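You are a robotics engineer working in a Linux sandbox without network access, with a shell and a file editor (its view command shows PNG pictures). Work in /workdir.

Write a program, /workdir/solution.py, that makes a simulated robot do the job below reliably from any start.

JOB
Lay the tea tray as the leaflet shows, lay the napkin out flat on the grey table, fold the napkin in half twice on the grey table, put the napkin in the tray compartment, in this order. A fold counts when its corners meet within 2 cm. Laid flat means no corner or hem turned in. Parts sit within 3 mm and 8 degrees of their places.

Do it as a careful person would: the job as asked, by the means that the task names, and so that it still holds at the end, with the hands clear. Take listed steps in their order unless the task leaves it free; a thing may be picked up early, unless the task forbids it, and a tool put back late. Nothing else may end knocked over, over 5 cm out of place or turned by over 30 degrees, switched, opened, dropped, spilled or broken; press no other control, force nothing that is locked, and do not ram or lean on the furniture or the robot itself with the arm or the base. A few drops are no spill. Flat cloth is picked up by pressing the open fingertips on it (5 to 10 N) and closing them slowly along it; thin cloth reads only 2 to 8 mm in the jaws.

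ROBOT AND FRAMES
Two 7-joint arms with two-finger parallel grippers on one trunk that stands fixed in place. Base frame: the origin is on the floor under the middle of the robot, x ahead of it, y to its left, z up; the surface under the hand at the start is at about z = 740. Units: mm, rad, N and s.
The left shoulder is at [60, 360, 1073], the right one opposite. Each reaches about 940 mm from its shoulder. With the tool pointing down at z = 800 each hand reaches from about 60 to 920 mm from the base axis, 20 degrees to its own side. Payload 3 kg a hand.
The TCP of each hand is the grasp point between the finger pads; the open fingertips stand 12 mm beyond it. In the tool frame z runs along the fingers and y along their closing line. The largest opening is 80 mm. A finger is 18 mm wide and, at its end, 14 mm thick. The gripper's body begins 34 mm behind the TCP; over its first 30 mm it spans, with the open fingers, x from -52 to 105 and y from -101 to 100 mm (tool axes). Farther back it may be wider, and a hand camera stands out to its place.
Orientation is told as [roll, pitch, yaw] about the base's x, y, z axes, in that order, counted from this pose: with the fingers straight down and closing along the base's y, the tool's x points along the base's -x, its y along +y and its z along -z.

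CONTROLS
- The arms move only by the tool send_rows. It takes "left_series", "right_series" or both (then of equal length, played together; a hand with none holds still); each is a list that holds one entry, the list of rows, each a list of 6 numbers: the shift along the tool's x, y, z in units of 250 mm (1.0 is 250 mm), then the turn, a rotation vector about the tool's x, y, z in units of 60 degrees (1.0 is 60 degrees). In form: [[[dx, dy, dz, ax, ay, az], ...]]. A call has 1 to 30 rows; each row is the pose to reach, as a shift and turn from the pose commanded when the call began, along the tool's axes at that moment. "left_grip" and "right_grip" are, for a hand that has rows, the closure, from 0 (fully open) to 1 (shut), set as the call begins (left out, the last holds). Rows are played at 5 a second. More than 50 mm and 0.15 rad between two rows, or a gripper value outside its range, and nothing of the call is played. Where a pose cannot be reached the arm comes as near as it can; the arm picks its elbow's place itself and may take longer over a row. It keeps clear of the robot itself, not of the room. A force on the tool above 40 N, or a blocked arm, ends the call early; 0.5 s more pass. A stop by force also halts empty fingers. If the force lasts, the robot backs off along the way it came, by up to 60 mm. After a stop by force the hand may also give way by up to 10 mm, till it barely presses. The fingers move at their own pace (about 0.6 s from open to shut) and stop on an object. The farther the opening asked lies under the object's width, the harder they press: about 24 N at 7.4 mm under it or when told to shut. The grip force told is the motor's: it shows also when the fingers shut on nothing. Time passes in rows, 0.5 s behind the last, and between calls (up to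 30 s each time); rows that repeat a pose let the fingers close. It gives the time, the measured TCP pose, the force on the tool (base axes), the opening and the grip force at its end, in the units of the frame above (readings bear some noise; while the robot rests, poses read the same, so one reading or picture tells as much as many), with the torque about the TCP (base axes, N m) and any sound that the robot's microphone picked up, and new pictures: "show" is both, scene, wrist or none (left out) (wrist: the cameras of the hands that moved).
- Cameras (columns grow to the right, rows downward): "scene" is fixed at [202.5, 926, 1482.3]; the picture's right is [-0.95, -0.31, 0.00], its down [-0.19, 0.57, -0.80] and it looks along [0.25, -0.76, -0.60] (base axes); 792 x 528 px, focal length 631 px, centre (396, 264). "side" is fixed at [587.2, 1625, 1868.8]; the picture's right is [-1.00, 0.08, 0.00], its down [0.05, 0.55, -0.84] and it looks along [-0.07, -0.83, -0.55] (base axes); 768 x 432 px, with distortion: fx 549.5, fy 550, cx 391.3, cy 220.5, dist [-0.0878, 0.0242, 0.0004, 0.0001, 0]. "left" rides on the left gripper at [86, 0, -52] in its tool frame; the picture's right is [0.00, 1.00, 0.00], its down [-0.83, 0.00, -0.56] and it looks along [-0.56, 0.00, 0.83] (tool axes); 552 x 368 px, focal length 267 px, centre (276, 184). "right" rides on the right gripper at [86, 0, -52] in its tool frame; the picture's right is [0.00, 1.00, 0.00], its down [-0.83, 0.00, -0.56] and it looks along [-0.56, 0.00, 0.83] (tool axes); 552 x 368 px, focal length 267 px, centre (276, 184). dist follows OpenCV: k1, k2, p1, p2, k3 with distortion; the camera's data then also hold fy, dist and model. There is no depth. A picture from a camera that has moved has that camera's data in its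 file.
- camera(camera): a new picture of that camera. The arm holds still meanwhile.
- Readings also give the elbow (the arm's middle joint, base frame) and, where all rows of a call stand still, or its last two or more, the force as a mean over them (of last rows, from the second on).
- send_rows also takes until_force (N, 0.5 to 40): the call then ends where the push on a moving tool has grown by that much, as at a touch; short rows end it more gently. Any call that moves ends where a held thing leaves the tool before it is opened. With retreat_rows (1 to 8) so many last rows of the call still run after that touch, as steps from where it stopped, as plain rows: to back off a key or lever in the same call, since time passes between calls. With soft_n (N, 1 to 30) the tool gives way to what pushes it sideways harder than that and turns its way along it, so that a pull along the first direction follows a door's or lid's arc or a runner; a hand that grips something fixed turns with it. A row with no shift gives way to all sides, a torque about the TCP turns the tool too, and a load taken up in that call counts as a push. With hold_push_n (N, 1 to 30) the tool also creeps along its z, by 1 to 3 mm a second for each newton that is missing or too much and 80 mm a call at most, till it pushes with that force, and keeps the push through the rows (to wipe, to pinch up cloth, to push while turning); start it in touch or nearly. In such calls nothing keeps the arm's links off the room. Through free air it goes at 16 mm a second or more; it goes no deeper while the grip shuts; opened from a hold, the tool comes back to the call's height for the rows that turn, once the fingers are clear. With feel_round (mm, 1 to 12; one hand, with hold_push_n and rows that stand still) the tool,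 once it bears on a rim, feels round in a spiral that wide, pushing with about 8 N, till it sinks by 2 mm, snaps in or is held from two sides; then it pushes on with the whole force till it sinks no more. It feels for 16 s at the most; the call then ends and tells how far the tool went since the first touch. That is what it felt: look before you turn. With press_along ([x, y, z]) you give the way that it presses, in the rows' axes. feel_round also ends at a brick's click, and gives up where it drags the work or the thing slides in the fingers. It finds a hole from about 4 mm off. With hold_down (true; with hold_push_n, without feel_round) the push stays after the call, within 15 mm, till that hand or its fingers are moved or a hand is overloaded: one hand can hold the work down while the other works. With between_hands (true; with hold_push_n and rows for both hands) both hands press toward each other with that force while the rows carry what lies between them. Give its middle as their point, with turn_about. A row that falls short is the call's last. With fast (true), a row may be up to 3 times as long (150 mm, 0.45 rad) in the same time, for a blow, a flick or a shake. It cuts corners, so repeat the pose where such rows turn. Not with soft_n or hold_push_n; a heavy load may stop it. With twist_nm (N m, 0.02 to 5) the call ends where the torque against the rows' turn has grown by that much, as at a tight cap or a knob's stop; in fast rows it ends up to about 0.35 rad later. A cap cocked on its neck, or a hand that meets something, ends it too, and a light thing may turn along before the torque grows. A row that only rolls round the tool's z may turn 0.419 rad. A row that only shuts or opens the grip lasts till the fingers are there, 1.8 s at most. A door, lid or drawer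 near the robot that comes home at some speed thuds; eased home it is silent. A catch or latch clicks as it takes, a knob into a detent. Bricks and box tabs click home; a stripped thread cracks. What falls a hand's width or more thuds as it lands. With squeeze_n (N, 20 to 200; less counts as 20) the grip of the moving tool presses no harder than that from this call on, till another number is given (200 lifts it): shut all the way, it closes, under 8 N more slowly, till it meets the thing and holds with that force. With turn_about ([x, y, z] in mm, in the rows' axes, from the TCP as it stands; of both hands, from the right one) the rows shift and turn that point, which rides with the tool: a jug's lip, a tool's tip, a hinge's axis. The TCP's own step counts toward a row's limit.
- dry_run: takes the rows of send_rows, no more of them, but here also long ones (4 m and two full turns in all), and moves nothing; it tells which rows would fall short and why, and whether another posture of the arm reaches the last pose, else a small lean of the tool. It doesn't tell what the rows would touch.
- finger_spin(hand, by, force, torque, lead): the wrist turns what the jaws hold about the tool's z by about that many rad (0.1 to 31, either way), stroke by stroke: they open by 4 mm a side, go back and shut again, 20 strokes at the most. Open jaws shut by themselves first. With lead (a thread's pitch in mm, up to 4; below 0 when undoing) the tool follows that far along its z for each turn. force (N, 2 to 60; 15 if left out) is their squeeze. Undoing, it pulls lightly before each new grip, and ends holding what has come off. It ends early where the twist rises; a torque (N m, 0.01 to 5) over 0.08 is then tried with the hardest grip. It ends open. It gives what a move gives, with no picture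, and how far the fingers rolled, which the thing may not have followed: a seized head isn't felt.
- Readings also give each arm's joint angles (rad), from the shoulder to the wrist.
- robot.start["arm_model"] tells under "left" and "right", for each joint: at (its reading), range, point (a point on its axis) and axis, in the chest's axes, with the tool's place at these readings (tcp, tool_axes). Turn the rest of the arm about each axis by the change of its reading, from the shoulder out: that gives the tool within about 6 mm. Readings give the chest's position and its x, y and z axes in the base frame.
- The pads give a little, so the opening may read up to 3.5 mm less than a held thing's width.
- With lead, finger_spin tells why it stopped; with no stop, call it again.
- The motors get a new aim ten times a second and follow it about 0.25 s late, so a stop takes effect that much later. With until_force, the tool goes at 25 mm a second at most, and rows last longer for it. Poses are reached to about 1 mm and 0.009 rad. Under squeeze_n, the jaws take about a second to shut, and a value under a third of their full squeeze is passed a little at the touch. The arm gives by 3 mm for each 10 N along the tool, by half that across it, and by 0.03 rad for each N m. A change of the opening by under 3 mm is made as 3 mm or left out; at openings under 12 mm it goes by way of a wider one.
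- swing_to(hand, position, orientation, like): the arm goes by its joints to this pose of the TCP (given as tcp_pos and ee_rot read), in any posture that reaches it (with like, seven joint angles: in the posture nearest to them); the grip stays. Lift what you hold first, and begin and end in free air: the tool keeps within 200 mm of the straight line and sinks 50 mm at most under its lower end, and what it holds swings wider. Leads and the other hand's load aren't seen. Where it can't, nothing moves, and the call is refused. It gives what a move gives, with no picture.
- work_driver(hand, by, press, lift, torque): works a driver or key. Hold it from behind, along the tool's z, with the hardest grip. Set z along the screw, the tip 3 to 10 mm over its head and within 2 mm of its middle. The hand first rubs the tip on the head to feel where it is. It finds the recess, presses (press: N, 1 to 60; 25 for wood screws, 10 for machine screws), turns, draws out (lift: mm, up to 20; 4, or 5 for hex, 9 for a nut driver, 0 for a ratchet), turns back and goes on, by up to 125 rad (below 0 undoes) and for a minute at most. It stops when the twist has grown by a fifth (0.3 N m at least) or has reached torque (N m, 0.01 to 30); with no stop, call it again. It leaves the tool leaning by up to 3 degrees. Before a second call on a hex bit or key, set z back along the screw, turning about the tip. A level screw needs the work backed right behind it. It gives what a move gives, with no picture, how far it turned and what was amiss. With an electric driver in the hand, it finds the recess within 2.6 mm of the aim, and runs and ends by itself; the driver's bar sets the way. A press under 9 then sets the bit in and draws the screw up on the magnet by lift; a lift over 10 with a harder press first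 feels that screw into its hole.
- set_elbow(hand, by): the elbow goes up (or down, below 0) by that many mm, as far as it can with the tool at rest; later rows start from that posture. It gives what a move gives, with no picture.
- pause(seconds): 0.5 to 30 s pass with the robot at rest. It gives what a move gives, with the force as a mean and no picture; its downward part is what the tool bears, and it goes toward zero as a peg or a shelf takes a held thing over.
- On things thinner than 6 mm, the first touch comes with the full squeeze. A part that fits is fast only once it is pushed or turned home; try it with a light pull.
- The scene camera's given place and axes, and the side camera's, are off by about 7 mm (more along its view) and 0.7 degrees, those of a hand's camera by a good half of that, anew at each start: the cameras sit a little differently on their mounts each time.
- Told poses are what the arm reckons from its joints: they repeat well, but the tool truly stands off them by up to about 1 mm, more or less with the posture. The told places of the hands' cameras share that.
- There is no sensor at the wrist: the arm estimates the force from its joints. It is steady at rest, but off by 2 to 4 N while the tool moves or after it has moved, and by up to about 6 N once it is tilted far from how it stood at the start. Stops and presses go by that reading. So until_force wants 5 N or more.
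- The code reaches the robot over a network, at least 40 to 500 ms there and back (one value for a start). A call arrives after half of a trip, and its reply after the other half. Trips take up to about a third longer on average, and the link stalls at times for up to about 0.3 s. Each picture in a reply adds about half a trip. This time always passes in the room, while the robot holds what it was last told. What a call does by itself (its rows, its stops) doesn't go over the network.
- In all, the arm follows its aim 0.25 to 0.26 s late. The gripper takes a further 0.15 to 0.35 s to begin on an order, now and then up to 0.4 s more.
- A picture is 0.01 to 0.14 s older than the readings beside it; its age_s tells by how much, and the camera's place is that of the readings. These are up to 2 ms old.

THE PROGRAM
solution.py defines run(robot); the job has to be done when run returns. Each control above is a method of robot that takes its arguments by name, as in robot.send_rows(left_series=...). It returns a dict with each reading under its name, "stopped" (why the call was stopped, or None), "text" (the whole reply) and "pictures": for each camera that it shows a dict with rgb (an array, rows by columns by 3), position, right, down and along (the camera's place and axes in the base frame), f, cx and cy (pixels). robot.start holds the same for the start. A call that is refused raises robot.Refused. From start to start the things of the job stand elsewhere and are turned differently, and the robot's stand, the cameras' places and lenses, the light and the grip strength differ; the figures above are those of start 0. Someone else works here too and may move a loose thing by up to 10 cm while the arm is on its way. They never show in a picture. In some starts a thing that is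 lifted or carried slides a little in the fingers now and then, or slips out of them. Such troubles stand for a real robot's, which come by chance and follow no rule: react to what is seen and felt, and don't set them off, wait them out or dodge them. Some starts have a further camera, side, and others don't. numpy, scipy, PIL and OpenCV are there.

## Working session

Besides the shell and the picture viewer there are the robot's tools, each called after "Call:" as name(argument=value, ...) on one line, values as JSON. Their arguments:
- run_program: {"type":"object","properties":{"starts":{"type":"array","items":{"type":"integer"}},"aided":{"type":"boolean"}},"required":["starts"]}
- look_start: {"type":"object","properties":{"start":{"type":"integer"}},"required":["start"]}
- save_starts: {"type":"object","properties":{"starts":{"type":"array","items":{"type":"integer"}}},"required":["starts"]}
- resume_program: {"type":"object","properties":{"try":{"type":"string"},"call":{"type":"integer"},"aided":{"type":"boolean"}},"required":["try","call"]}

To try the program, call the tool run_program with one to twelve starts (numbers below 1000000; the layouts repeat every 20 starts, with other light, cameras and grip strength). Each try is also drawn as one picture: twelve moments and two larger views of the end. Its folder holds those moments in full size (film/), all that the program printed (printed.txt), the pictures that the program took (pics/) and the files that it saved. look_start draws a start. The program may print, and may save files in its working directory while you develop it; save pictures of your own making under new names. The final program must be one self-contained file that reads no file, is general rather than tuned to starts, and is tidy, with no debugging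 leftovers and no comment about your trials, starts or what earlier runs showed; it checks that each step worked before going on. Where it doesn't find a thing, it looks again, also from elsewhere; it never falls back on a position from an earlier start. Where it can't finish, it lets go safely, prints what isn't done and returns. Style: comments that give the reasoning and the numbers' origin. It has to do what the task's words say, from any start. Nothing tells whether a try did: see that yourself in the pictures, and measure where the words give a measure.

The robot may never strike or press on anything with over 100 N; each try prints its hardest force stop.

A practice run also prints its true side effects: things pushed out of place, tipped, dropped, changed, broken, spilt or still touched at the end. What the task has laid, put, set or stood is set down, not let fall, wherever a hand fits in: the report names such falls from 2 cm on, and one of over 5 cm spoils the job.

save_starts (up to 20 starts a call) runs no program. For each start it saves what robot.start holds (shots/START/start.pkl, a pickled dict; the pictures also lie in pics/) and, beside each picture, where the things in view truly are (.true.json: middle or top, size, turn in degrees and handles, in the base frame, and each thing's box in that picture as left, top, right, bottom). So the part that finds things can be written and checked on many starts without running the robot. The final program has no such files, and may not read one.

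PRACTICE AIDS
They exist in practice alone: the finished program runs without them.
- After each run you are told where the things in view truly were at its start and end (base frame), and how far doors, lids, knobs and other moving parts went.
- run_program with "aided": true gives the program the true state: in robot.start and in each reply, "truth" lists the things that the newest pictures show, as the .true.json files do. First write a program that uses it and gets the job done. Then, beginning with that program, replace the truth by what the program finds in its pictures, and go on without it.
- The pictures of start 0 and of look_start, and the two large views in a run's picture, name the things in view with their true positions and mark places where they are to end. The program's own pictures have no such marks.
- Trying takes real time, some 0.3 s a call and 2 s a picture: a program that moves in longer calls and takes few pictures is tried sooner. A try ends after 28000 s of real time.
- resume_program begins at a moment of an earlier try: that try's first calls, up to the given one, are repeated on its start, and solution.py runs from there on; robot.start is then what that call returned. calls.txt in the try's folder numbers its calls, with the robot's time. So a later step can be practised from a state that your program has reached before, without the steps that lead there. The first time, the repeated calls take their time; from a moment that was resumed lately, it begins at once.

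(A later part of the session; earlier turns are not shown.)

```bash
cd /workdir; sed -n 1,420p src/cloth.py
```

```text
# ---------------------------------------------------------------- handling the napkin

# What a hand is to do on the table: touch `spot` with one of `yaws`, then go through `offsets`, turned by `twists`.
Task = namedtuple("Task", "spot yaws offsets twists")
PINCH_OPENING = 44.0
ANY_YAW = np.radians(np.arange(0, 360, 30))
SKEW = 8.0  # the most that the diagonals may differ: folded, the corners miss each other by half of that
# Hanging cloth is laid down through these points (ahead, height). They keep the hand 135 mm, half the
# napkin less what is in the fingers, from where the hem lands, so that the cloth is always drawn and never pushed.
LANDING = [(-140, 165), (-60, 115), (20, 65), (70, 8)]
PUSH, FIRM = 8.0, 15.0  # the task gives 5 to 10 N; to draw a fold evenly, each of the two fingertips needs that much
PRESS_FROM = 345.0  # nearer to its shoulder than this an arm is so stiff that a pressing hand bounces


def touching(spot, yaw, lean):
    """The tool's pose at which the fingertips just touch cloth on the table at `spot`."""
    R = attitude(yaw, lean)
    return drawn_back(Pose(at(spot, TABLE + 1.6 + 9 * abs(R[2, 0])), R), TIP)


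def fingertips(pose):
    return drawn_back(pose, -TIP).p[:2]


def stroke(spot, shift, yaws=ANY_YAW, twist=0.0, height=0.0):
    return Task(spot, yaws, at(np.linspace(0 * shift, shift, 4), height), np.linspace(0, twist, 4))


def facing(way):
    """The two yaws at which the fingers close across `way`."""
    return bearing(way) + vec(0, np.pi)


class Cloth:
    def __init__(self, room):
        self.room = room
        self.place = self.board_home = None

    def choose_place(self, with_board=True):
        """Chooses a clear square for the napkin, not too near either shoulder nor too far, and gives the room round it."""
        room, middles = self.room, self.room.chart.points[::2, ::2].reshape(-1, 2)
        hems = middles[:, None] + np.vstack([np.linspace(*ends, 22) for _, _, ends in sides(vec(1, 1) * NAPKIN / 2)])[:, :2]
        things = [(room.tray, TRAY_HALF), (room.leaflet, LEAFLET_HALF)] + with_board * [(room.board, BOARD_HALF)]
        margin = np.min([outside(*thing, hems) for thing in things] + [-outside(room.table, TABLE_HALF, hems)], (0, 2))
        reach = norm(hems[:, :, None] - vec(*SHOULDER.values())[:, :2])
        best = np.argmax(np.minimum(margin, 25) + 0.1 * np.minimum(margin, 50) - 0.02 * reach.max((1, 2))
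                         + 0.2 * np.minimum(reach.min((1, 2)), PRESS_FROM) - np.maximum(reach.max((1, 2)), 1000))
        self.place = middles[best]
        dbg("PLACE", self.place, margin[best])
        return margin[best]

    def look(self):
        """The napkin from four places: what stands up hides something else from each."""
        room, views = self.room, []
        for x in (self.place[0] - 180, min(self.place[0] + 50, 560)):
            ahead = self.place[0] + 40 - x  # aimed beyond the middle, which puts the fingers beyond the far hem
            poses = {hand: eye_pose(at(self.place + vec(40, 175 * SIDE[hand]), TABLE), np.hypot(ahead, 370), tilt=np.arctan2(ahead, 370))
                     for hand in HANDS}
            room.move({hand: [pose, pose] for hand, pose in poses.items()}) if views else self.go(poses, 80)
            views += [room.look(hand) for hand in HANDS]
        sheet = Sheet(views, self.place)
        dbg(seen(sheet))
        return sheet

    def go(self, goals, opening):
        """Both hands through free air, in the order that keeps the arms farthest apart; one may have to step aside first."""
        room = self.room
        goals = {hand: goals.get(hand, LOOKOUT[hand]) for hand in HANDS}

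        def crowding(legs):
            poses, total = {hand: room.pose(hand) for hand in HANDS}, 0
            for hand, goal in legs:
                for poses[hand] in between(hand, poses[hand], goal, (0.2, 0.4, 0.6, 0.8)):
                    total += 10 + max(100 - arm_gap(poses, 80), 0) ** 2
                poses[hand] = goal
            return total

        plans = [[*aside, (hand, goals[hand]), (other, goals[other])]
                 for hand, other in OTHER.items() for aside in ([], [(other, LOOKOUT[other])])]
        for hand, goal in min(plans, key=crowding):
            room.go(hand, goal, opening=opening)

    def postures(self, hand, task, opening, lean):
        """The ways in which a hand can do a task, each with its merit: upright and at ease is best."""
        obstacles = self.room.obstacles("napkin")
        if any(norm(task.spot + offset[:2] - SHOULDER[hand][:2]) < PRESS_FROM for offset in task.offsets if offset[2] == 0):
            return
        pitches = vec(0, 0.13, -0.13, 0.28, -0.28, 0.5)  # farther back, the camera meets the table
        for yaw, pitch in itertools.product(task.yaws, pitches[abs(pitches) <= lean]):
            path = [shifted(touching(task.spot, angle, pitch * heading(angle)), offset)
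                    for offset, angle in zip(task.offsets, yaw + task.twists)]
            ease = min(comfort(hand, pose) for pose in path + [shifted(path[k], 137 * UP) for k in (0, -1)])
            if ease > 0 and (room := min(clearance(pose, opening, obstacles) for pose in path)) > 6:
                yield min(ease, 0.7) + min(room, 20) / 20 - 4 * pitch ** 2 - 0.05 * yaw_and_lean(hand, path[1])[2], path

    def stance(self, tasks, opening, lean=0.5):
        """For one or two tasks, the hands that do them and their paths; None if the arms cannot."""
        plans = []
        for hands in itertools.permutations(HANDS, len(tasks)):
            options = [list(self.postures(hand, task, opening, lean)) for hand, task in zip(hands, tasks)]
            if len(tasks) == 1:
                plans += [(merit, {hands[0]: path}) for merit, path in sorted(options[0], key=first)[-8:]
                          if all(arm_gap({**LOOKOUT, hands[0]: pose}, opening) > 28 for pose in path)]
            elif all(options):
                # Camera and wrist turn away from the other hand, by more and more till the arms are clear.
                aways = [at(unit(way * unit(tasks[0].spot - tasks[1].spot) + vec(0, 0.7 * SIDE[hand])), 0) for hand, way in zip(hands, (1, -1))]
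                for urges in itertools.product((0.2, 1.2, 2.6, 12), repeat=2):
                    chosen = [max(own, key=lambda option: option[0] + away @ option[1][1].R @ vec(0.2, 0, -urge))
                              for own, away, urge in zip(options, aways, urges)]
                    paths = {hand: path for hand, (_, path) in zip(hands, chosen)}
                    gap = min(arm_gap(dict(zip(hands, poses)), opening) for poses in zip(*paths.values()))
                    crossed = max(right.p[1] - left.p[1] for left, right in zip(paths[LEFT], paths[RIGHT]))
                    if gap > 28 and crossed < 170:  # farther crossed, the forearms meet
                        plans.append((sum(map(first, chosen)) + min(gap, 60) / 100, paths))
        return best_of(plans) if plans else None

    def approach(self, paths, opening):
        """To 4 mm above the start of the paths; the fingers get a second to set themselves."""
        self.go({hand: shifted(path[0], 85 * UP) for hand, path in paths.items()}, None)
        if not self.room.move({hand: [shifted(path[0], z * UP) for z in (85, 85, 85, 25, 4)] for hand, path in paths.items()}, opening=opening):
            raise Failed("the hands do not get down to the napkin")

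    def press(self, paths, opening, push):
        room = self.room
        self.approach(paths, opening)
        room.move({hand: shifted(path[0], -2 * UP) for hand, path in paths.items()}, step=2)
        if max(room.force(hand)[2] for hand in paths) > 25:  # 2 mm into the table make 6 N
            raise Failed("something is in the way of the hand")
        for _ in range(3):
            room.rest(paths, 3, hold_push_n=push)
            if all(room.force(hand)[2] > push - 2.5 for hand in paths):
                break

    def pinch(self, paths, opening, push=PUSH):
        self.press(paths, opening, push)
        self.room.rest(paths, 2, opening=0, hold_push_n=push)

    def rise(self):
        """Slowly off the cloth, so that the arm does not spring aside as it is relieved."""
        room = self.room
        if low := {hand: room.pose(hand) for hand in HANDS if room.pose(hand).p[2] < TABLE + 80}:
            room.move({hand: [shifted(pose, z * UP) for z in (1, 2, 3, 4, 6, 15, 45, 90)] for hand, pose in low.items()})

    def attempt(self, action, *arguments):
        """An action whose outcome the next look will tell."""
        try:
            action(*arguments)
        except Failed as failure:
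            dbg("FAILED", failure)
            pass
        self.rise()

    # ------------------------------------------------------------ making room

    def clear_tray(self):
        """Draws the heap aside if part of it lies on the tray, in the way of the tea set."""
        tray = self.room.tray
        self.choose_place(with_board=False)
        for _ in range(4):
            sheet = self.look()
            gaps = outside(tray, TRAY_HALF, sheet.outline)
            dbg("CLEAR", gaps.min())
            spots = sheet.chart.points[(sheet.depth > 12) & (outside(tray, TRAY_HALF, sheet.chart.points) > 40)]
            if gaps.min() > 0 or not len(spots):
                return
            spot = spots[norm(spots - sheet.outline[gaps.argmin()]).argmin()]
            if paths := self.stance([stroke(spot, (45 - gaps.min()) * unit(self.place - tray.p[:2]))], 0):
                self.attempt(self.drag, paths, 0)

    def make_room(self):
        """Pushes the emptied board aside if the napkin, with a finger's width round it, has no room otherwise."""
        if self.choose_place() < 20:
            self.choose_place(with_board=False)
            board = self.board_home = self.room.board
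            way = board.R[:, 1] * np.sign(board.R[:2, 1] @ (board.p[:2] - self.place))
            square = self.place + grid(vec(1, 1) * NAPKIN / 2, 10)[:, :2]
            self.push_board(board.p + way * next(
                (by for by in range(10, 140, 5) if outside(shifted(board, by * way), BOARD_HALF, square).min() > 30), 140))

    def push_board(self, goal):
        """By the middle of a long side, with the fingers far apart so that it does not turn."""
        room, board = self.room, self.room.board
        way = board.R[:2, 1] * np.sign(board.R[:, 1] @ (goal - board.p))
        start, end = (point[:2] - (BOARD_HALF[1] + 9 + gap) * way for point, gap in ((board.p, 10), (goal, 0)))
        if paths := self.stance([stroke(start, end - start, facing(way), height=1)], 80):
            [(hand, path)] = paths.items()
            self.approach(paths, 80)
            room.move({hand: [path[0], path[-1]]}, step=5, until_force=15)
            expected = shifted(board, at(way * ((fingertips(room.pose(hand)) - start) @ way - 10), 0))
            room.shift([hand], at(-5 * way, 0))
            self.rise()
            room.board = fit(room.look_round(hand, expected.p, 270), expected, board_edges, LEVEL, (9, 6, 3))
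            dbg("BOARD", goal, expected.p, off("board", room.board))

    def return_board(self):
        for _ in range(3):
            if not self.board_home or norm(self.room.board.p - self.board_home.p) < 15:
                return
            self.push_board(self.board_home.p)
        if norm(self.room.board.p - self.board_home.p) > 45:  # the task allows 50
            raise Failed("the board is not back in its place")

    # ------------------------------------------------------------ laying it flat

    def slide(self, goals, step):
        """Slides the cloth under the fingertips, which grip it far better than the table does."""
        room = self.room
        room.move({hand: Pose(at(goal.p, room.pose(hand).p[2]), goal.R) for hand, goal in goals.items()}, step, hold_push_n=6)

    def drag(self, paths, opening):
        self.press(paths, opening, 6)
        self.slide({hand: path[-1] for hand, path in paths.items()}, 12)

    def scrape(self, paths, opening):
        """Over the table's edge, where a flap drops from under the cloth, and back, which opens it."""
        [path] = paths.values()
        self.drag(paths, opening)
        self.room.rest(paths, 4, hold_push_n=6)
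        self.slide({hand: shifted(path[-1], vec(40, 0, 0)) for hand in paths}, 6)
        # Pushed any farther the cloth would crumple, so it is towed the rest of the way by its far part.
        way = (path[0].p - path[-1].p)[:2] - vec(40, 0)
        if tow := self.stance([stroke(fingertips(path[-1]) + vec(40 + 190, 0), way, facing(way))], opening):
            self.rise()
            self.drag(tow, opening)

    def skim(self, paths, opening):
        """Strokes outward just above the cloth, which catches only what stands up from it."""
        self.approach(paths, opening)
        self.room.move({hand: [path[0], path[0], path[-1]] for hand, path in paths.items()}, step=6)

    def tweak(self, paths, opening):
        """Pinches up a ridge across a fold, which makes a small flap spring out, and spreads the ridge again."""
        self.pinch(paths, opening)
        self.room.move({hand: [shifted(path[0], z * UP) for z in (25, 25, 4, 1, -1)] for hand, path in paths.items()}, step=10)
        self.room.rest(paths, 3, opening=opening)

    def pulls(self, sheet):
        """Ways to pull one or two corners toward their places: see spread()."""
        tips, inward, sure = map(np.array, zip(*sheet.handles))
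        wanted = self.place + DIAGONALS * NAPKIN / 2 - tips
        # A corner is pulled outward, to within 50 degrees: dragged more sideways, it goes under the rest.
        outward = bearing(tips - sheet.middle)
        ways = heading(outward + np.clip(wrap(bearing(wanted) - outward), -0.9, 0.9))
        buried = sure * np.maximum(165 - norm(tips - sheet.middle), 0)  # close to the heap, it would be covered next
        steps = ways * np.clip(np.sum(wanted * ways, 1), buried, 100)[:, None]
        for which in [*itertools.combinations(range(4), 1), *itertools.combinations(range(4), 2)]:
            which = list(which)
            for share in (1, 0.5):
                shifts, gain = np.zeros((4, 2)), 0
                shifts[which] = share * steps[which]
                if len(which) == 2:
                    (a, b), (new_a, new_b) = tips[which], (tips + shifts)[which]
                    now, then, along = norm(b - a), norm(new_b - new_a), unit(new_b - new_a)
                    # Less cloth lies between corners that are only folds, and a taut diagonal draws up a ridge.
                    doubt = np.sum(1 - sure[which])
                    full = NAPKIN * 2 ** 0.5 - 10 - 35 * doubt if which[1] - which[0] == 2 else NAPKIN + 6 - 20 * doubt
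                    span = min(max(then, now + 30), now + 150, max(full, now))
                    slack = abs(span - then) / 2
                    slide = np.clip((wanted - shifts)[which].mean(0) @ along, -slack, slack)
                    shifts[which] += along * (slide + vec(-0.5, 0.5) * (span - then))[:, None]
                    gain = span - now
                gain += 0.3 * np.sum(norm(wanted) - norm(wanted - shifts)) + 5 * share * buried[which].sum()
                new = tips + shifts
                twists = wrap(bearing(unit(np.roll(new, 1, 0) - new) + unit(np.roll(new, -1, 0) - new)) - bearing(inward))
                twists = np.clip(twists, -norm(shifts) / 70, norm(shifts) / 70)
                yield gain, self.drag, tuple(which), [stroke(sheet.foothold(tips[k]), shifts[k], twist=twists[k]) for k in which], 0

    def remedies(self, sheet, flaws):
        """Ways to mend the worst flaw of each corner and side: see spread().

        Pictures hardly tell a pleat from a flap on top or one beneath, so the remedies for all three take turns.
        """
        table = self.room.table
        if abs(sheet.skew) > SKEW:
            ends = sheet.tips[int(sheet.skew > 0)::2]
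            for inset in (20, 60, 100):
                yield min(abs(sheet.skew), 20) - inset / 100, self.drag, "square", [
                    stroke(sheet.foothold(end - inset * way), way * min(abs(sheet.skew) / 4 + 3, 14))
                    for end, way in zip(ends, unit(ends - ends[::-1]))], 0
        for part in range(8):
            own = [flaw for flaw in flaws if round(bearing(flaw.spot - sheet.middle) / (np.pi / 4)) % 8 == part]
            if not own:
                continue
            most = max(flaw.width for flaw in own)
            # Where a pleat is deepest it may cover the hem, and the finger would pin it; then its shallower end has to do.
            for share, depth in ((1, 12), (0.65, 3), (0.35, 3)) if most > 5 else ():
                _, width, spot, outward = min(own, key=lambda flaw: abs(flaw.width - share * most))
                ends = spot, spot - (NAPKIN - width) * outward
                yield 10 * share + most / 2, self.drag, ("pleat", abs(outward).argmax(), share), [
                    stroke(sheet.foothold(end, depth), way * outward * np.clip(width / 2 + 5, 5, 25)) for end, way in zip(ends, (1, -1))], 0
            hem, _, spot, outward = max(own, key=first)
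            if hem <= 7:
                continue
            yield 15 + hem / 2, self.skim, part, [stroke(sheet.foothold(spot - 40 * outward), 70 * outward, facing(outward), height=3)], 0
            way = unit(spot - sheet.middle)
            yield 8 + hem / 2, self.tweak, part, [stroke(sheet.foothold(spot, 28), 0 * way, facing(way))], PINCH_OPENING
            if way[0] < -0.55:
                grip = vec(spot[0] + 65, 0.3 * spot[1] + 0.7 * sheet.middle[1])
                to_edge = local(table, at(grip, TABLE))[0] + TABLE_HALF[0]
                yield 25 + hem / 2, self.scrape, part, [stroke(grip, vec(15 - to_edge, 0), facing(vec(1, 0)))], 80

    def spread(self):
        """Does the most promising thing, looks again, and so on till the napkin lies flat in its place.

        A choice is: its gain (about the mm of cloth it may win), its action, what it is aimed at, its tasks and the opening.
        """
        tried, best = Counter(), 0
        for _ in range(30):
            sheet = self.look()
            flaws = list(sheet.flaws())
            dbg("FLAWS", [(int(f.hem), int(f.width), *f.spot.astype(int).tolist()) for f in sorted(flaws, key=lambda f: -max(f[:2]))[:12:4]], len(flaws))
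            astray = norm(self.place + DIAGONALS * NAPKIN / 2 - sheet.tips).max()
            dbg("STATE skew", sheet.skew, "astray", astray)
            if not flaws and sheet.spread > 0.98 and astray < 30 and abs(sheet.skew) < SKEW + 3 * tried[self.drag, "square"]:
                return sheet
            choices = list(self.pulls(sheet)) + (list(self.remedies(sheet, flaws)) if sheet.spread > 0.8 else [])
            # What has been tried yields to the other choices for a while, and for longer if it has not helped.
            tried = Counter({key: count * (0.6 if key[0] == self.drag and sheet.spread > best + 0.01 else 0.9) for key, count in tried.items()})
            best = max(best - 0.005, sheet.spread)
            for gain, action, aim, tasks, opening in sorted(choices, key=lambda choice: -choice[0] * 0.35 ** tried[choice[1:3]]):
                if paths := self.stance(tasks, opening):
                    break
                dbg("  nostance", action.__name__, aim, gain)
            else:
                break
            dbg("DO", action.__name__, aim, gain, list(paths), [(t.spot.round().tolist(), t.offsets[-1, :2].round().tolist()) for t in tasks])
            tried[action, aim] += 1.4
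            self.attempt(action, paths, opening)
        raise Failed("the napkin does not lie flat")

    # ------------------------------------------------------------ folding

    def carry(self, paths, opening):
        """Takes the pinched cloth along the paths; if a hand has missed it, puts it back as it was."""
        room = self.room
        room.move({hand: path[1] for hand, path in paths.items()}, step=15)
        if min(room.width(hand) for hand in paths) < 0.8:
            self.smooth({hand: path[0] for hand, path in paths.items()}, opening)
            raise Failed("the fingers have missed the napkin")
        room.move({hand: path[2] for hand, path in paths.items()}, step=20)
        dbg(pic(room, list(paths)[0], 'hang'))
        if not room.move({hand: path[3:] for hand, path in paths.items()}, step=20):
            room.move({hand: path[-1] for hand, path in paths.items()}, step=20, until_force=10)

    def smooth(self, poses, opening):
        """Undoes a pinch: the fingers press the cloth down and spread it as they open."""
        self.room.move({hand: [shifted(pose, z * UP) for z in (8, 6, 4, 2, 0)] for hand, pose in poses.items()}, step=15)
        self.room.rest(poses, 4, hold_push_n=FIRM)
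        self.room.rest(poses, 6, opening=opening, hold_push_n=FIRM)

    def fold(self, sheet, number):
        """Lifts the cloth by the fold, so that its halves hang together, and lays it down trailing.

        The first fold needs a hand at each end. The second takes one hand in the middle, where it draws both
        halves in without turning them, and the widest opening, so that the lower ply comes up as well.
        """
        line = sheet.mirror_line(number + 1, spare=4 * (number - 1))
        lead, line = across(line[1] - line[0]), line[sheet.chart.read(sheet.depth, line) > 13]
        # Beside the tea set or under its shoulder a hand has to move in from the hem to stand upright.
        ends = [line[[a, -1 - b]] for a, b in itertools.product((0, 35, 70), repeat=2)]
        choices, opening = (ends, PINCH_OPENING) if number == 1 else ([[line.mean(0)]], 80)
        for lean, spots, farther in itertools.product((0.13, 0.5), choices, (0, 40, -40)):
            offsets = vec(0 * UP, 20 * UP, 165 * UP, *(at((ahead + farther) * lead, height) for ahead, height in LANDING))
            if paths := self.stance([Task(spot, facing(across(lead)), offsets, np.zeros(len(offsets))) for spot in spots], opening, lean):
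                break
        else:
            raise Failed("the hands cannot get at the fold")
        self.pinch(paths, opening, FIRM)
        dbg(shut(self.room, paths, line[0], lead))
        self.carry(paths, opening)
        self.room.rest(paths, 2, opening=30)

    def stow(self, sheet):
        room = self.room
        line = sheet.mirror_line(3, 0)
        lead = across(line[1] - line[0])
        ahead, aside = vec(lead, across(lead)) @ (sheet.outline - sheet.middle).T
        bite, end = (58, 22) if VARIANT else (15, 45)
        spot = sheet.middle + (ahead[abs(aside) < 15].max() - bite) * lead
        goal = apply(room.tray, COMPARTMENT) - at(spot, TABLE)
        for twist in sorted(wrap(bearing(room.tray.R[:, 0]) - bearing(lead)) + np.arange(-2, 3) * np.pi, key=abs):
            landing = [goal + at((ahead - 70 + end) * heading(bearing(lead) + twist), height) for ahead, height in LANDING]
            offsets = vec(0 * UP, 20 * UP, 250 * UP, at(landing[0], 250), *landing)
            if paths := self.stance([Task(spot, facing(across(lead)), offsets, twist * (np.arange(len(offsets)) > 2))], 70 if VARIANT else 40):
                break
        else:
            raise Failed("the hand cannot get from the napkin to the compartment")
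        if VARIANT:
            self.pinch(paths, 80, FIRM)
        else:
            self.go({hand: shifted(path[0], 85 * UP) for hand, path in paths.items()}, 80)
            room.move({hand: shifted(path[0], 11 * UP) for hand, path in paths.items()})
            room.rest(paths, 8, opening=0)
        dbg(shut(self.room, paths, spot, lead))
        self.carry(paths, 80)
        dbg(setattr(SPY, 'lead', heading(bearing(lead) + twist)))
        if VARIANT:
            self.smooth({hand: shifted(path[-1], -8 * UP) for hand, path in paths.items()}, 80)
        else:
            room.rest(paths, 2, opening=30)

    def fold_twice(self):
        sheet = self.spread()
        for number in (1, 2):
            for _ in range(3):
                self.attempt(self.fold, sheet, number)
                sheet = self.look()
                if sheet.spread < 1.3 * 0.5 ** number:
                    break
        return sheet

    def put_away(self, sheet):
        room = self.room
        room.overview()
        self.attempt(self.stow, sheet)
        middle = apply(room.tray, COMPARTMENT)
        sheet = Sheet(room.look_round(RIGHT, middle, 250), middle[:2], middle[2])
        dbg(seen(sheet, 2))
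```

```bash
cd /workdir; cat src/room.py
```

```text
# ---------------------------------------------------------------- the room


def eye_pose(target, distance, yaw=0.0, tilt=0.0):
    """The tool's pose at which its camera looks at `target`, `tilt` ahead of straight down."""
    R = attitude(yaw, (CAMERA_PITCH - tilt) * heading(yaw))
    return Pose(target - distance * (R @ CAMERA.R)[:, 2] - R @ CAMERA.p, R)


# Between them these two views cover the table's front half. A hand with nothing to do waits here.
LOOKOUT = {LEFT: eye_pose(vec(510, 420, TABLE), 440), RIGHT: eye_pose(vec(510, -290, TABLE), 440)}
HANDS_APART = 230.0  # two half widths of a hand, and some air


def hand_boxes(opening):
    """Fingers, palm, camera and wrist as boxes: least and greatest x, half width in y, and z of the front face."""
    finger = opening / 2
    return vec([-9, 9, finger + 14.5, TIP], [-11, 11, finger + 21, -6], [-11, 11, finger + 27, -14], [-20, 20, 101, -34],
               [-32, 32, 102, -42], [-52, 0, 18, -43], [0, 115, 20, -46], [-55, 55, 55, -100])


def clearance(pose, opening, points, radii=0.0, enough=50):
    """The least distance from the hand to these points or balls, up to `enough`; below zero they are in its way."""
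    near = norm(points - drawn_back(pose, 130).p) - radii < 180 + enough
    x, y, z = local(pose, points[near]).T
    x_low, x_high, half, front = hand_boxes(opening).T[..., None]
    back = np.where(front > -100, -115, -280)
    beyond = np.stack([np.maximum(x_low - x, x - x_high), abs(y) - half, np.maximum(z - front, back - z)], -1)
    distances = norm(np.maximum(beyond, 0)) + np.minimum(beyond.max(-1), 0)
    return np.min(distances - np.broadcast_to(radii, near.shape)[near], initial=enough)


def hand_corners(pose, opening):
    return apply(pose, np.vstack([box((low, high), (-half, half), [z]) for low, high, half, z in hand_boxes(opening)]))


def arm_balls(hand, pose):
    """Centres and radii of balls that fill the arm from the hand up to the elbow. The forearm bulges inward."""
    (wrist, slope), top = wrist_of(hand, pose), drawn_back(pose, WRIST_BACK).p
    inward = SIDE[hand] * np.cross(pose.R[:, 2], unit(top - wrist))
    upward = np.sin(slope) * UP - np.cos(slope) * unit(at(wrist - SHOULDER[hand], 0))
    balls = [(drawn_back(pose, back).p, 52) for back in (110, 155, 200, 245)]
    balls += [(wrist + up * upward + aside * inward, radius) for up, aside, radius in
              ((0, 0, 56), (0, 75, 52), (70, 85, 42), (140, 80, 40), (210, 40, 58), (290, 0, 62), (393, 0, 100))]
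    return map(np.array, zip(*balls))


def arm_gap(poses, opening):
    """The least distance between the two arms, with the hands at these poses."""
    balls = {hand: tuple(arm_balls(hand, poses[hand])) for hand in HANDS}
    (left, left_radii), (right, right_radii) = balls.values()
    gaps = [np.min(norm(left[:, None] - right) - left_radii[:, None] - right_radii)]
    shell = np.vstack([box(np.linspace(low, high, 4), np.linspace(-half, half, 7), (z, z - 40))
                       for low, high, half, z in hand_boxes(opening)])
    for hand in HANDS:
        gaps.append(clearance(poses[OTHER[hand]], opening, apply(poses[hand], shell), enough=100))
        gaps.append(clearance(poses[OTHER[hand]], opening, *balls[hand], enough=100))
    return min(gaps)


def above(hand, point, height, yaw):
    """The pose that points at `point` from `height`, as nearly straight down as the arm's reach allows."""
    outward = unit((point - SHOULDER[hand])[:2])
    poses = [drawn_back(Pose(point, attitude(yaw, lean * outward)), height) for lean in np.linspace(-0.6, 0.6, 13)]
    return max(poses, key=lambda pose: min(comfort(hand, pose), 0.4) - 0.2 * norm(lean_of(-pose.R[:, 2])))


class Room(Arms):
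    """Keeps track of where things are, and moves the hands clear of them."""

    def __init__(self, robot):
        super().__init__(robot)
        self.chart = Chart(vec(550, 0), vec(400, 850), 3.0)  # all that the arms reach
        self.mount, self.parts, self.seated = {}, {}, set()
        self.table = self.leaflet = self.board = self.tray = None
        self.napkin = np.zeros((0, 3))
        self.false_leads = []  # places where the part now wanted seemed to be, but from close by was not

    # ------------------------------------------------------------ looking

    def look(self, hand):
        picture = self.robot.camera(camera=hand)["pictures"][hand]
        if hand not in self.mount:
            self.mount[hand] = rough_mount(picture)
        view = View(picture, self.mount[hand]).hide_fingers(self.width(hand))
        if self.leaflet:  # its pictures of the things must not pass for the things
            view.hide(self.leaflet_points())
        return view

    def look_round(self, hand, point, height, turns=(-0.8, 0.8)):
        """Pictures of a place from above it; turning the wrist takes the camera round it."""
        yaws = bearing(point - SHOULDER[hand]) - SIDE[hand] * 0.3 + vec(*turns)
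        now = yaw_and_lean(hand, self.pose(hand))[0]
        views = []
        for yaw in yaws if abs(yaws[0] - now) < abs(yaws[-1] - now) else yaws[::-1]:
            self.go(hand, above(hand, point, height, yaw), opening=80)
            views.append(self.look(hand))
        return views

    def survey(self):
        """Finds the table and what is on it, and the hand cameras' true mounts."""
        views = []
        for poses in ({hand: eye_pose(vec(690, 50 + 230 * SIDE[hand], TABLE), 490, tilt=0.45) for hand in HANDS}, LOOKOUT):
            self.move({hand: [pose, pose] for hand, pose in poses.items()}, opening=80)
            views += [self.look(hand) for hand in HANDS]
        chart, slopes = self.chart, self.chart.slopes(views, TABLE)
        self.table = chart.best_pose(lambda R: chart.outline(slopes, TABLE_HALF, R), range(-4, 5))
        self.find_tray(views)
        slopes *= self.bare_table(views)[..., None]

        def leaflet_foot(R):
            # Of all the lines on the leaflet, only its foot has plain table in front of it.
            rise, foot = chart.rising(slopes, R[:, 0]), vec(-LEAFLET_HALF[0], 0, 0)
            return (chart.around(rise, (grid((0, LEAFLET_HALF[1]), 3) + foot) @ R.T)
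                    - chart.around(rise, (grid((6, LEAFLET_HALF[1]), 3) + foot - vec(16, 0, 0)) @ R.T))
        self.leaflet = chart.best_pose(leaflet_foot, range(-20, 21))
        self.find_board(views)
        for hand, name, model in ((LEFT, "board", board_edges), (RIGHT, "tray", tray_edges)):
            own = views[HANDS.index(hand)::2] + self.look_round(hand, getattr(self, name).p, 270, (-1.3, 0, 1.3))
            self.mount[hand], pose = fine_mount([view.picture for view in own], self.mount[hand], getattr(self, name), model)
            setattr(self, name, pose)
            self.go(hand, LOOKOUT[hand])
            dbg("MOUNT", hand, self.mount[hand] * [1, 1, 1, 57, 57, 57], off(name, pose))
        dbg("ROOM", off("table", self.table), off("leaflet", self.leaflet))

    def on_table(self, points, margin=15):
        return outside(self.table, TABLE_HALF, points) < -margin

    def bare_table(self, views):
        """The chart's cells that are on the table and clear of the tray and the napkin."""
        return (self.on_table(self.chart.points) & (outside(self.tray, TRAY_HALF, self.chart.points) > 20)
                & ~grown(self.chart.share(views, "yellow", TABLE) > 0, 3))

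    def find_tray(self, views):
        chart = self.chart
        wood = chart.share(views, "wood", TABLE + 16) * self.on_table(chart.points, 10)
        rough = chart.best_pose(lambda R: chart.around(wood, grid(TRAY_HALF, chart.cell) @ R.T), range(0, 180, 3))
        poses = [fit(views, nudged(rough, vec(0, 0, 0, 0, 0, way)), tray_edges, LEVEL, (12, 7, 4, 2)) for way in (0, np.pi)]
        # The outline is the same either way round; the rings tell which it is.
        self.tray = max(poses, key=lambda pose: sum(
            scan([view], pose, lambda *seen: tray_edges(*seen)[-4:], grid((9, 9), 1.5), 2.5)[0] for view in views))
        if chart.read(wood, apply(self.tray, grid(TRAY_HALF, 10))).mean() < 0.35:
            raise Failed("the tea tray is not to be seen")

    def find_board(self, views):
        chart = self.chart
        allowed = self.bare_table(views) & (outside(self.leaflet, LEAFLET_HALF + vec(0, 60), chart.points) > 20)
        slopes = chart.slopes(views, TABLE + BOARD_TOP) * allowed[..., None]
        rough = chart.best_pose(lambda R: chart.outline(slopes, BOARD_HALF, R), range(-90, 90, 3))
        self.board = fit(views, rough, board_edges, LEVEL, (6, 3))

    def overview(self):
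        """Looks from both lookouts, and searches anew for whatever is not where it was."""
        for hand in HANDS:
            self.go(hand, LOOKOUT[hand], opening=80)
        views = [self.look(hand) for hand in HANDS]
        riding = {part: compose(inverse(self.tray), self.parts[part]) for part in self.seated}
        self.tray = fit(views, self.tray, tray_edges, LEVEL, (5, 2))
        dbg("TRAY", agreement(views[1:], self.tray, tray_edges)[0], off("tray", self.tray))
        if agreement(views[1:], self.tray, tray_edges)[0] < 0.45:
            self.find_tray(views)
        self.parts.update({part: compose(self.tray, pose) for part, pose in riding.items()})
        self.find_napkin(views)
        self.find_parts(views)

    def find_napkin(self, views):
        """Points that the napkin may fill: those that every view shows yellow. Crumpled, it is about 60 mm high."""
        on_table = self.on_table(self.chart.points, 0)
        self.napkin = np.vstack([
            at(self.chart.points[::3, ::3][grown(on_table & (self.chart.share(views, "yellow", z) > 0.9), -2)[::3, ::3]], z)
            for z in TABLE + vec(5, 25, 45, 60)])

    def worth_a_look(self, points):
        return np.all([self.on_table(points)] + [norm(points - place[:2]) > 35 for place in self.false_leads], 0)

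    def find_parts(self, views):
        """Confirms the parts that are still in their places, then searches what is left of the pictures for the others."""
        lost = []
        for part in (TEAPOT, CUP, LID, SAUCER, INFUSER):  # the most distinct first
            pose = self.parts.get(part)
            near = [view for view in views if pose and view.shows(apply(pose, part.points)).mean() > 0.6]
            if pose and (part in self.seated or not near or max(
                    likeness([view], fit([view], pose, part.edges, LEVEL, (4, 2)), part) for view in near) > 0.45):
                continue
            lost.append(part)
            self.parts.pop(part, None)
        for view, (part, pose) in itertools.product(views, self.parts.items()):
            part.hide(view, pose)
        for part in lost:
            score, pose = find_part(views, part, self.chart, self.worth_a_look(self.chart.points), self.ground)
            dbg("FOUND", part.name, score, off(part, pose))
            if score > 0.45:
                self.parts[part] = pose
                for view in views:
                    part.hide(view, pose)

    # ------------------------------------------------------------ what is where

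    def seat(self, part):
        """The part's place as the leaflet shows it. The teapot's handle (its x) points to the small ring."""
        support, offset = SEATS[part]
        return compose(self.tray if support is None else self.parts[support], Pose(offset, np.eye(3)))

    def sits(self, part, mm, degrees):
        """Whether the part is within these limits of its seat."""
        error = compose(inverse(self.seat(part)), self.parts[part])
        shift, twist = apply(error, part.middle) - part.middle, abs(bearing(error.R[:, 0])) * (part is TEAPOT)
        return max(norm(shift[:2]), abs(shift[2])) < mm and max(tilt_of(error), twist) < np.radians(degrees)

    def ground(self, points):
        return (TABLE + BOARD_TOP * (outside(self.board, BOARD_HALF, points) < 0)
                + TRAY_FLOOR * (outside(self.tray, TRAY_HALF, points) < 0))

    def leaflet_points(self):
        face = grid(LEAFLET_HALF + vec(0, 15), 16)
        return apply(self.leaflet, at(face, np.minimum(1.55 * (face[:, 0] + LEAFLET_HALF[0]), LEAFLET_TOP)))  # it leans back 33 degrees

    def obstacles(self, *but):
        """Points of the wall at the table's right end and of all that stands on the table, but for the things named."""
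        rims = [np.linspace(*ends, 70) for half in (TRAY_HALF, TRAY_HALF - TRAY_WALL) for _, _, ends in sides(half)]
        rims.append(grid((TRAY_HALF[0], TRAY_WALL / 2), 5) + vec(0, DIVIDER_Y, 0))
        wall = box(np.arange(-345, 345, 25), [-TABLE_HALF[1]], np.arange(0, 700, 25))
        return np.vstack([apply(self.tray, at(np.vstack(rims), TRAY_RIM)), apply(self.table, wall), self.leaflet_points(),
                          *([] if "napkin" in but else [self.napkin]),
                          *(apply(pose, part.points) for part, pose in self.parts.items() if part not in but)])

    # ------------------------------------------------------------ moving

    def route(self, hand, goal, load):
        """Waypoints to `goal`: the straight line, or else the least rise and detour that keep clear and within reach.

        load: points of what the hand holds, in the tool frame.
        """
        start, obstacles, routes = self.pose(hand), self.obstacles(), []
        nearest = cKDTree(obstacles)

        def room_at(pose):
            room = min(clearance(pose, 80, obstacles), arm_gap({hand: pose, OTHER[hand]: self.pose(OTHER[hand])}, 80) / 2)
            if load is not None:
                room = min(room, nearest.query(apply(pose, load[::5]), distance_upper_bound=50)[0].min())
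            return min(room / 15, 1 + 3 * comfort(hand, pose), 1)

        enough = min(room_at(start), room_at(goal)) - 0.1
        for rise, outward in itertools.product((None, 0, 40, 80, 130), (0, 70)):
            level = max(start.p[2], goal.p[2]) + (rise or 0)
            ends = [start, goal] if rise is None else [Pose(at(pose.p, level), pose.R) for pose in (start, goal)]
            middle = between(hand, *ends, [0.5])[0]
            points = [ends[0], shifted(middle, outward * unit(at(middle.p - SHOULDER[hand], 0))), ends[1], goal]
            room = min(room_at(pose) for a, b in zip([start] + points, points)
                       for pose in between(hand, a, b, np.linspace(0, 1, rows_needed(hand, a, b, 25) + 1)[1:]))
            if room >= enough:
                return points
            routes.append((room, points))
        dbg("NO CLEAR ROUTE", enough, [r[0] for r in routes])
        return best_of(routes)

    def go(self, hand, goal, load=None, opening=None):
        """Through free air to `goal`."""
        def raised(pose):
            return Pose(at(pose.p, max(pose.p[2], TABLE + 150)), pose.R)  # above the lidded teapot

        # Straight lines wind the arm up little by little, till its elbow is at the wall or a joint at its
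        # limit. So long ways with an empty hand go by the joints, and end in the plain posture.
        far = load is None and (norm((goal.p - self.pose(hand).p)[:2]) > 120 or norm(goal.p - self.pose(hand).p) > 170)
        for by_joints, outward in ((far, 0), (True, 0), (True, 120)):
            if by_joints:
                # Close under its shoulder the arm can jam at the ends of its wrist joints; outward it comes free.
                start = shifted(raised(self.pose(hand)), outward * unit(at(self.pose(hand).p - SHOULDER[hand], 0)))
                if norm(start.p - self.pose(hand).p) > 5:
                    self.move({hand: start}, opening=opening)
                self.swing(hand, raised(goal))
            if rows_needed(hand, self.pose(hand), goal, 3) == 1 and (opening or 0) < self.width(hand) + 3:
                return
            if self.move({hand: self.route(hand, goal, load)}, step=47 if load is None else 35, opening=opening):
                return
            if "left the tool" in (self.reading["stopped"] or ""):
                raise Failed("it slipped out of the fingers")
        raise Failed(f"the {hand} hand does not get to its goal")
```

```bash
cd /workdir; cat src/parts.py
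```

```text
# ---------------------------------------------------------------- laying the tray

HOVER = 115.0  # from this far above, the camera sees past a held part to its seat
GRASP_GAP, RELEASE_GAP = 14.0, 7.0  # how much wider than a part the jaws are to take it and to let it go


Held = namedtuple("Held", "hand part width pose")  # the pose is the part's, in the tool frame


def grips(part):
    """For each pitch about the closing line: the pitch, the width between the pads, and the tool's poses in the part's frame."""
    spins = np.radians([0, 15, -15, 30, -30, 180, 165, 195, 150, 210] if part is TEAPOT else np.arange(0, 360, 15))
    for width, height, least, most in part.holds:
        for pitch in np.radians(np.unique(np.outer(range(least, most + 1, 9), (1, -1)))):
            # The pads' middle is 3 mm beyond the TCP.
            yield pitch, width, [drawn_back(Pose(height * UP, attitude(spin, pitch * heading(spin))), 3) for spin in spins]


class TeaSet:
    """Lays the tray. The right hand seats every part; one it cannot take upright is first stood on the table for it."""

    def __init__(self, room):
        self.room = room
        self.held = None

    def lay(self):
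        tries, trouble = Counter(), "it would not sit right"
        while part := next((part for part in SEATS if part not in self.room.seated), None):
            tries[part] += 1
            if tries[part] > 14:
                raise Failed(f"the {part.name} is not in its place: {trouble}")
            try:
                self.advance(part)
            except Failed as failure:
                trouble = str(failure)
                dbg("FAILED", trouble)

    def advance(self, part):
        """Brings the part one move nearer to its seat."""
        room = self.room
        self.put_aside()
        self.find(part)
        self.inspect(RIGHT if room.parts[part].p[1] < LOOKOUT[LEFT].p[1] - HANDS_APART else LEFT, part)
        if room.sits(part, 5, 15) and self.check(part):
            return
        hand, grasp, width, spot = self.plan(part)
        room.go(OTHER[hand], LOOKOUT[OTHER[hand]])
        self.pick(hand, part, grasp, width)
        self.place(spot)
        if spot is None:
            self.check(part)

    def still_held(self):
        if self.held and self.room.width(self.held.hand) < self.held.width - 6:
            self.held = None
        return self.held

    def put_aside(self):
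        """Stands a part that is still in a hand on the table."""
        if self.still_held():
            self.place(self.free_spot(self.held.hand, self.room.pose(self.held.hand).p))

    # ------------------------------------------------------------ seeing

    def find(self, part):
        room = self.room
        room.overview()
        if part not in room.parts:
            room.false_leads = []
        # Fingers, or taller things, may hide it from the lookouts.
        for y, x in itertools.product((450, 130, -200), (600, 400)):
            if part in room.parts:
                return
            hand = LEFT if y > 0 else RIGHT
            room.go(OTHER[hand], LOOKOUT[OTHER[hand]])
            room.find_parts(room.look_round(hand, vec(x, y, TABLE), 280))
        if part not in room.parts:
            raise Failed("it is not to be seen")

    def hide_others(self, views, part):
        """Masks the parts that stand nearer to the camera than this one."""
        middle = apply(self.room.parts[part], part.middle)
        for view, (other, pose) in itertools.product(views, self.room.parts.items()):
            if norm(apply(pose, other.middle) - view.camera.p) < norm(middle - view.camera.p) - 1:
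                other.hide(view, pose)
        return views

    def inspect(self, hand, part):
        room = self.room
        middle = apply(room.parts[part], part.middle)
        views = self.hide_others(room.look_round(hand, middle, HOVER + 25), part)
        # From the lookout a disc looks much the same either way up, so all the ways it may lie are tried anew.
        score, pose = max(settle(views, part, [room.parts.pop(part)], room.ground),
                          recognise(views, part, middle[:2], room.ground), key=first)
        if score < 0.6:
            chart = Chart(middle, vec(150, 150), 3.0)
            score, pose = max((score, pose), find_part(views, part, chart, room.on_table(chart.points), room.ground), key=first)
        dbg("INSPECT", hand, part.name, score, off(part, pose))
        if score < 0.45:
            room.false_leads = room.false_leads[-2:] + [middle]
            raise Failed("it is no longer where it was seen")
        room.parts[part] = pose

    def check(self, part, mm=2.6, degrees=3.5):
        """Measures whether a part sits in its seat. The task allows 3 mm; caught on the seat's rim it tilts by 4 degrees."""
        room = self.room
        views = self.hide_others(room.look_round(RIGHT, apply(room.parts[part], part.middle), HOVER + 35, (-0.6, 0.6)), part)
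        free = fit(views, room.parts[part], part.seated_edges, FREE, (9, 5, 3, 2))
        level = fit(views, upright(part, free), part.seated_edges, UPRIGHT, (3, 2))
        free_score, level_score = (likeness(views, pose, part, part.seated_edges) for pose in (free, level))
        room.parts[part] = level if level_score > 0.85 * free_score else free
        dbg("CHECK", part.name, free_score, level_score, off(part, free), off(part, level), "seat", local(room.seat(part), room.parts[part].p), room.sits(part, mm, degrees))
        room.seated.discard(part)
        if max(free_score, level_score) < 0.45:
            del room.parts[part]
        elif room.sits(part, mm, degrees):
            room.seated.add(part)
        return part in room.seated

    def in_hand(self):
        """Measures the held part anew, as it may have slid between the pads; gives the view and its pose in the tool."""
        if not self.still_held():
            raise Failed("it slipped out of the fingers")
        hand, part, _, held = self.held
        view, found = self.room.look(hand), [(0.25, held)]
        slides = box(np.arange(-8, 9, 2), [0], np.arange(-4, 13, 2)) @ view.tool.R.T
        for swing in (None, 0, 0.2, -0.2, 0.45, -0.45):
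            guess = compose(nudged(view.tool, vec(0, 0, 0, 0, swing or 0, 0)), held)
            if swing is not None:
                guess = scan([view], guess, part.edges, slides, over=7)[1]
            pose = fit([view], guess, part.edges, FREE / 3, (8, 4, 3, 2))
            # Only a knock swings it about the closing line, so that has to fit far better than a slide.
            found.append((likeness([view], pose, part) * (0.55 if swing else 1), compose(inverse(view.tool), pose)))
            if found[-1][0] > 0.65:
                break
        dbg("HELD", part.name, vec(*map(first, found[1:])) * 100, "slid", apply(best_of(found), part.middle) - apply(held, part.middle), off(part, compose(view.tool, best_of(found))))
        self.held = self.held._replace(pose=best_of(found))
        return view, self.held.pose

    # ------------------------------------------------------------ planning

    def merit(self, hand, pose, opening, obstacles):
        """How good a pose is to take or leave a part at; minus infinity if the hand cannot be there."""
        lean, hover = norm(lean_of(-pose.R[:, 2])), drawn_back(pose, HOVER)
        if lean > 1.1 or (ease := min(comfort(hand, pose), comfort(hand, hover))) < 0:
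            return -np.inf
        if SIDE[hand] * (pose.p[1] - LOOKOUT[OTHER[hand]].p[1]) < HANDS_APART and arm_gap({**LOOKOUT, hand: hover}, 80) < 60:
            return -np.inf
        corners = hand_corners(pose, opening)
        heights = corners[:, 2] - self.room.ground(corners)  # the first four are the fingertips'
        room = min(clearance(pose, opening, obstacles), 3 * heights[:4].min(), heights[4:].min() - 2, 16)
        strain = 2 * lean ** 2 + 3 * lean ** 4 + 0.1 * yaw_and_lean(hand, pose)[2]
        return np.sqrt(room) + ease - strain if room > 1 else -np.inf

    def leave_pose(self, held, spot):
        """The best (merit, tool pose) that puts the held part in its seat, or on a spot as nearly upright as the hand can."""
        room, part, tool = self.room, held.part, inverse(held.pose)
        place = room.seat(part) if spot is None else Pose(spot, np.eye(3))
        obstacles = room.obstacles(part, "napkin")
        if spot is None:  # what lies right under the part is its seat, not in the way
            obstacles = obstacles[norm((obstacles - place.p)[:, :2]) > 30]
        spins = [0] if part is TEAPOT and spot is None else np.radians(np.arange(0, 360, 10))
        for tilt in [0] if spot is None else sorted(np.linspace(-np.pi, np.pi, 37), key=abs):
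            R = turn(tilt * tool.R[:, 1])
            lying = compose(Pose(at(-R @ part.middle, -(part.points @ R[2]).min()), R), tool)
            poses = [compose(nudged(place, vec(0, 0, 0, 0, 0, spin)), lying) for spin in spins]
            merit, pose = max(((self.merit(held.hand, pose, held.width + RELEASE_GAP, obstacles), pose) for pose in poses), key=first)
            if merit > -np.inf:
                return merit - 25 * abs(tilt), pose
        return -np.inf, None

    def free_spot(self, hand, near):
        """Level ground with room around it, that this hand and the right one both reach."""
        room = self.room
        spots = room.chart.points[::4, ::4].reshape(-1, 2)
        good = (outside(room.table, TABLE_HALF, spots) < -65) & (abs(outside(room.board, BOARD_HALF, spots)) > 36)
        good &= outside(room.tray, TRAY_HALF, spots) > 0
        for reacher in (hand, RIGHT):
            good &= abs(norm(spots - SHOULDER[reacher][:2]) - 540) < 195
            good &= SIDE[reacher] * (spots[:, 1] - LOOKOUT[OTHER[reacher]].p[1]) > HANDS_APART + 10
        if not good.any():
            raise Failed("there is no room to stand it on the table")
        spots = spots[good]
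        room_round = np.minimum(cKDTree(room.obstacles()[:, :2]).query(spots)[0], -outside(room.table, TABLE_HALF, spots))
        spot = spots[np.argmax(np.minimum(room_round, 100) - 0.05 * norm(spots - near[:2]))]
        return at(spot, room.ground(spot))

    def options(self, part, hand, spot, obstacles):
        """The ways, each with its merit, in which a hand can take the part to a spot."""
        pose = self.room.parts[part]
        if part is not TEAPOT:  # a round part has no front; this way one closing line is level
            pose = Pose(pose.p, tipped(lean_of(pose.R[:, 2])) @ turn(bearing(pose.R[:, 2]) * UP))
        for pitch, width, tools in grips(part):
            leaving = None
            for tool in tools if spot is not None or (pitch == 0 and tilt_of(pose) < 0.6) else []:
                taking = self.merit(hand, compose(pose, tool), min(width + GRASP_GAP, 80), obstacles)
                if taking > -np.inf:
                    if leaving is None or part is TEAPOT:
                        leaving = self.leave_pose(Held(hand, part, width, inverse(tool)), spot)[0]
                    if leaving > -np.inf:
                        yield taking + leaving, (hand, compose(pose, tool), width, spot)

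    def plan(self, part):
        """The hand, its pose on the part, the part's width there, and the spot to stand it on (None: its seat)."""
        room = self.room
        for obstacles in (room.obstacles(part), room.obstacles(part, "napkin")):  # at a pinch the napkin gives way
            for moves in ([(RIGHT, None)], ((hand, self.free_spot(hand, room.parts[part].p)) for hand in HANDS)):
                if options := [option for move in moves for option in self.options(part, *move, obstacles)]:
                    dbg("PLAN", part.name, best_of(options)[::3], max(options, key=first)[0], yaw_and_lean(*best_of(options)[:2]))
                    return best_of(options)
        raise Failed("no hand can take it as it lies")

    # ------------------------------------------------------------ handling

    def pick(self, hand, part, grasp, width):
        room = self.room
        room.go(hand, drawn_back(grasp, HOVER), opening=80)
        # Someone may have moved the part meanwhile: look once more above it, and again round it before closing.
        for back, options in ((50, {"opening": width + GRASP_GAP}), (0, {"until_force": 8}), (0, None)):
            view = self.hide_others([room.look(hand)], part)[0]
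            seen = fit([view], room.parts[part], part.edges, vec(3, 3, 0.3, 1e-5, 1e-5, 1e-5), (9, 5, 3))
            dbg("NEAR", back, likeness([view], seen, part), seen.p - room.parts[part].p)
            there = likeness([view], seen, part) > 0.3 and norm(seen.p - room.parts[part].p) < 6
            if not there or (options and not room.move({hand: [drawn_back(grasp, back)] * 2}, step=30, **options)):
                room.move({hand: drawn_back(grasp, HOVER)}, step=20)
                raise Failed("it is not where the fingers came to take it")
        room.rest([hand], 3, opening=0)
        if abs(room.width(hand) - width + 1) > 4.5:
            room.rest([hand], 2, opening=max(room.width(hand), width) + RELEASE_GAP)
            room.move({hand: drawn_back(grasp, HOVER)}, step=20)
            raise Failed("the fingers did not close on it")
        self.held = Held(hand, part, width, compose(inverse(room.pose(hand)), room.parts.pop(part)))
        room.false_leads = []
        room.move({hand: shifted(drawn_back(room.pose(hand), 25), 15 * UP)}, step=15)

    def place(self, spot):
        """Stands the held part on `spot`, or with None in its seat."""
        room, (hand, part, width, _) = self.room, self.held
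        held = self.in_hand()[1]
        goal = self.leave_pose(self.held, spot)[1]
        if goal is None:
            raise Failed("it has shifted too far in the fingers")
        place = compose(goal, held)
        room.go(hand, shifted(goal, (HOVER if spot is None else 40) * UP), load=apply(held, part.points))
        view, held = self.in_hand()
        if spot is None:
            self.aim(view, part, held)
            place = room.seat(part) if part is TEAPOT else Pose(room.seat(part).p, place.R)
        goal = compose(place, inverse(held))
        # Stop just above the seat's rim, so that the last move is short and hence exact.
        entry = shifted(goal, (12 + (part.pieces[0][:, 2].max() if spot is None else 0)) * UP)
        room.move({hand: [entry] * 2}, step=20)
        if self.still_held():
            room.move({hand: shifted(goal, -6 * UP)}, step=2.5, until_force=6)
        standing = compose(room.pose(hand), held)
        dbg("DOWN", part.name, standing.p - place.p)
        if not self.still_held() or (spot is None and standing.p[2] > place.p[2] + 5.5):
            room.move({hand: shifted(entry, 20 * UP)}, step=15)
            raise Failed("it does not go into its seat" if self.held else "it slipped out of the fingers")
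        room.rest([hand], 2, opening=width + RELEASE_GAP)
        self.held, room.parts[part] = None, standing
        room.move({hand: [drawn_back(room.pose(hand), back) for back in (10, 30, 75)]}, step=25)

    def aim(self, view, part, held):
        """Measures the seat in the picture that shows the held part, so that the camera's errors cancel."""
        room, support = self.room, SEATS[part][0]
        part.hide(view, compose(view.tool, held))
        for other in set(room.parts) - {support} - ({TEAPOT} if support is INFUSER else set()):
            other.hide(view, room.parts[other])
        before, model = (room.tray, tray_edges) if support is None else (room.parts[support], support.seated_edges)
        seen = fit([view], before, model, LEVEL, (7, 4, 2))
        dbg("AIM", agreement([view], seen, model), seen.p - before.p, off(support or "tray", seen))
        if agreement([view], seen, model)[0] < 0.4:
            room.seated.discard(support)
            raise Failed("its seat is no longer where it was seen")
        if support is None:
            room.tray = seen
        else:
            room.parts[support] = seen
```

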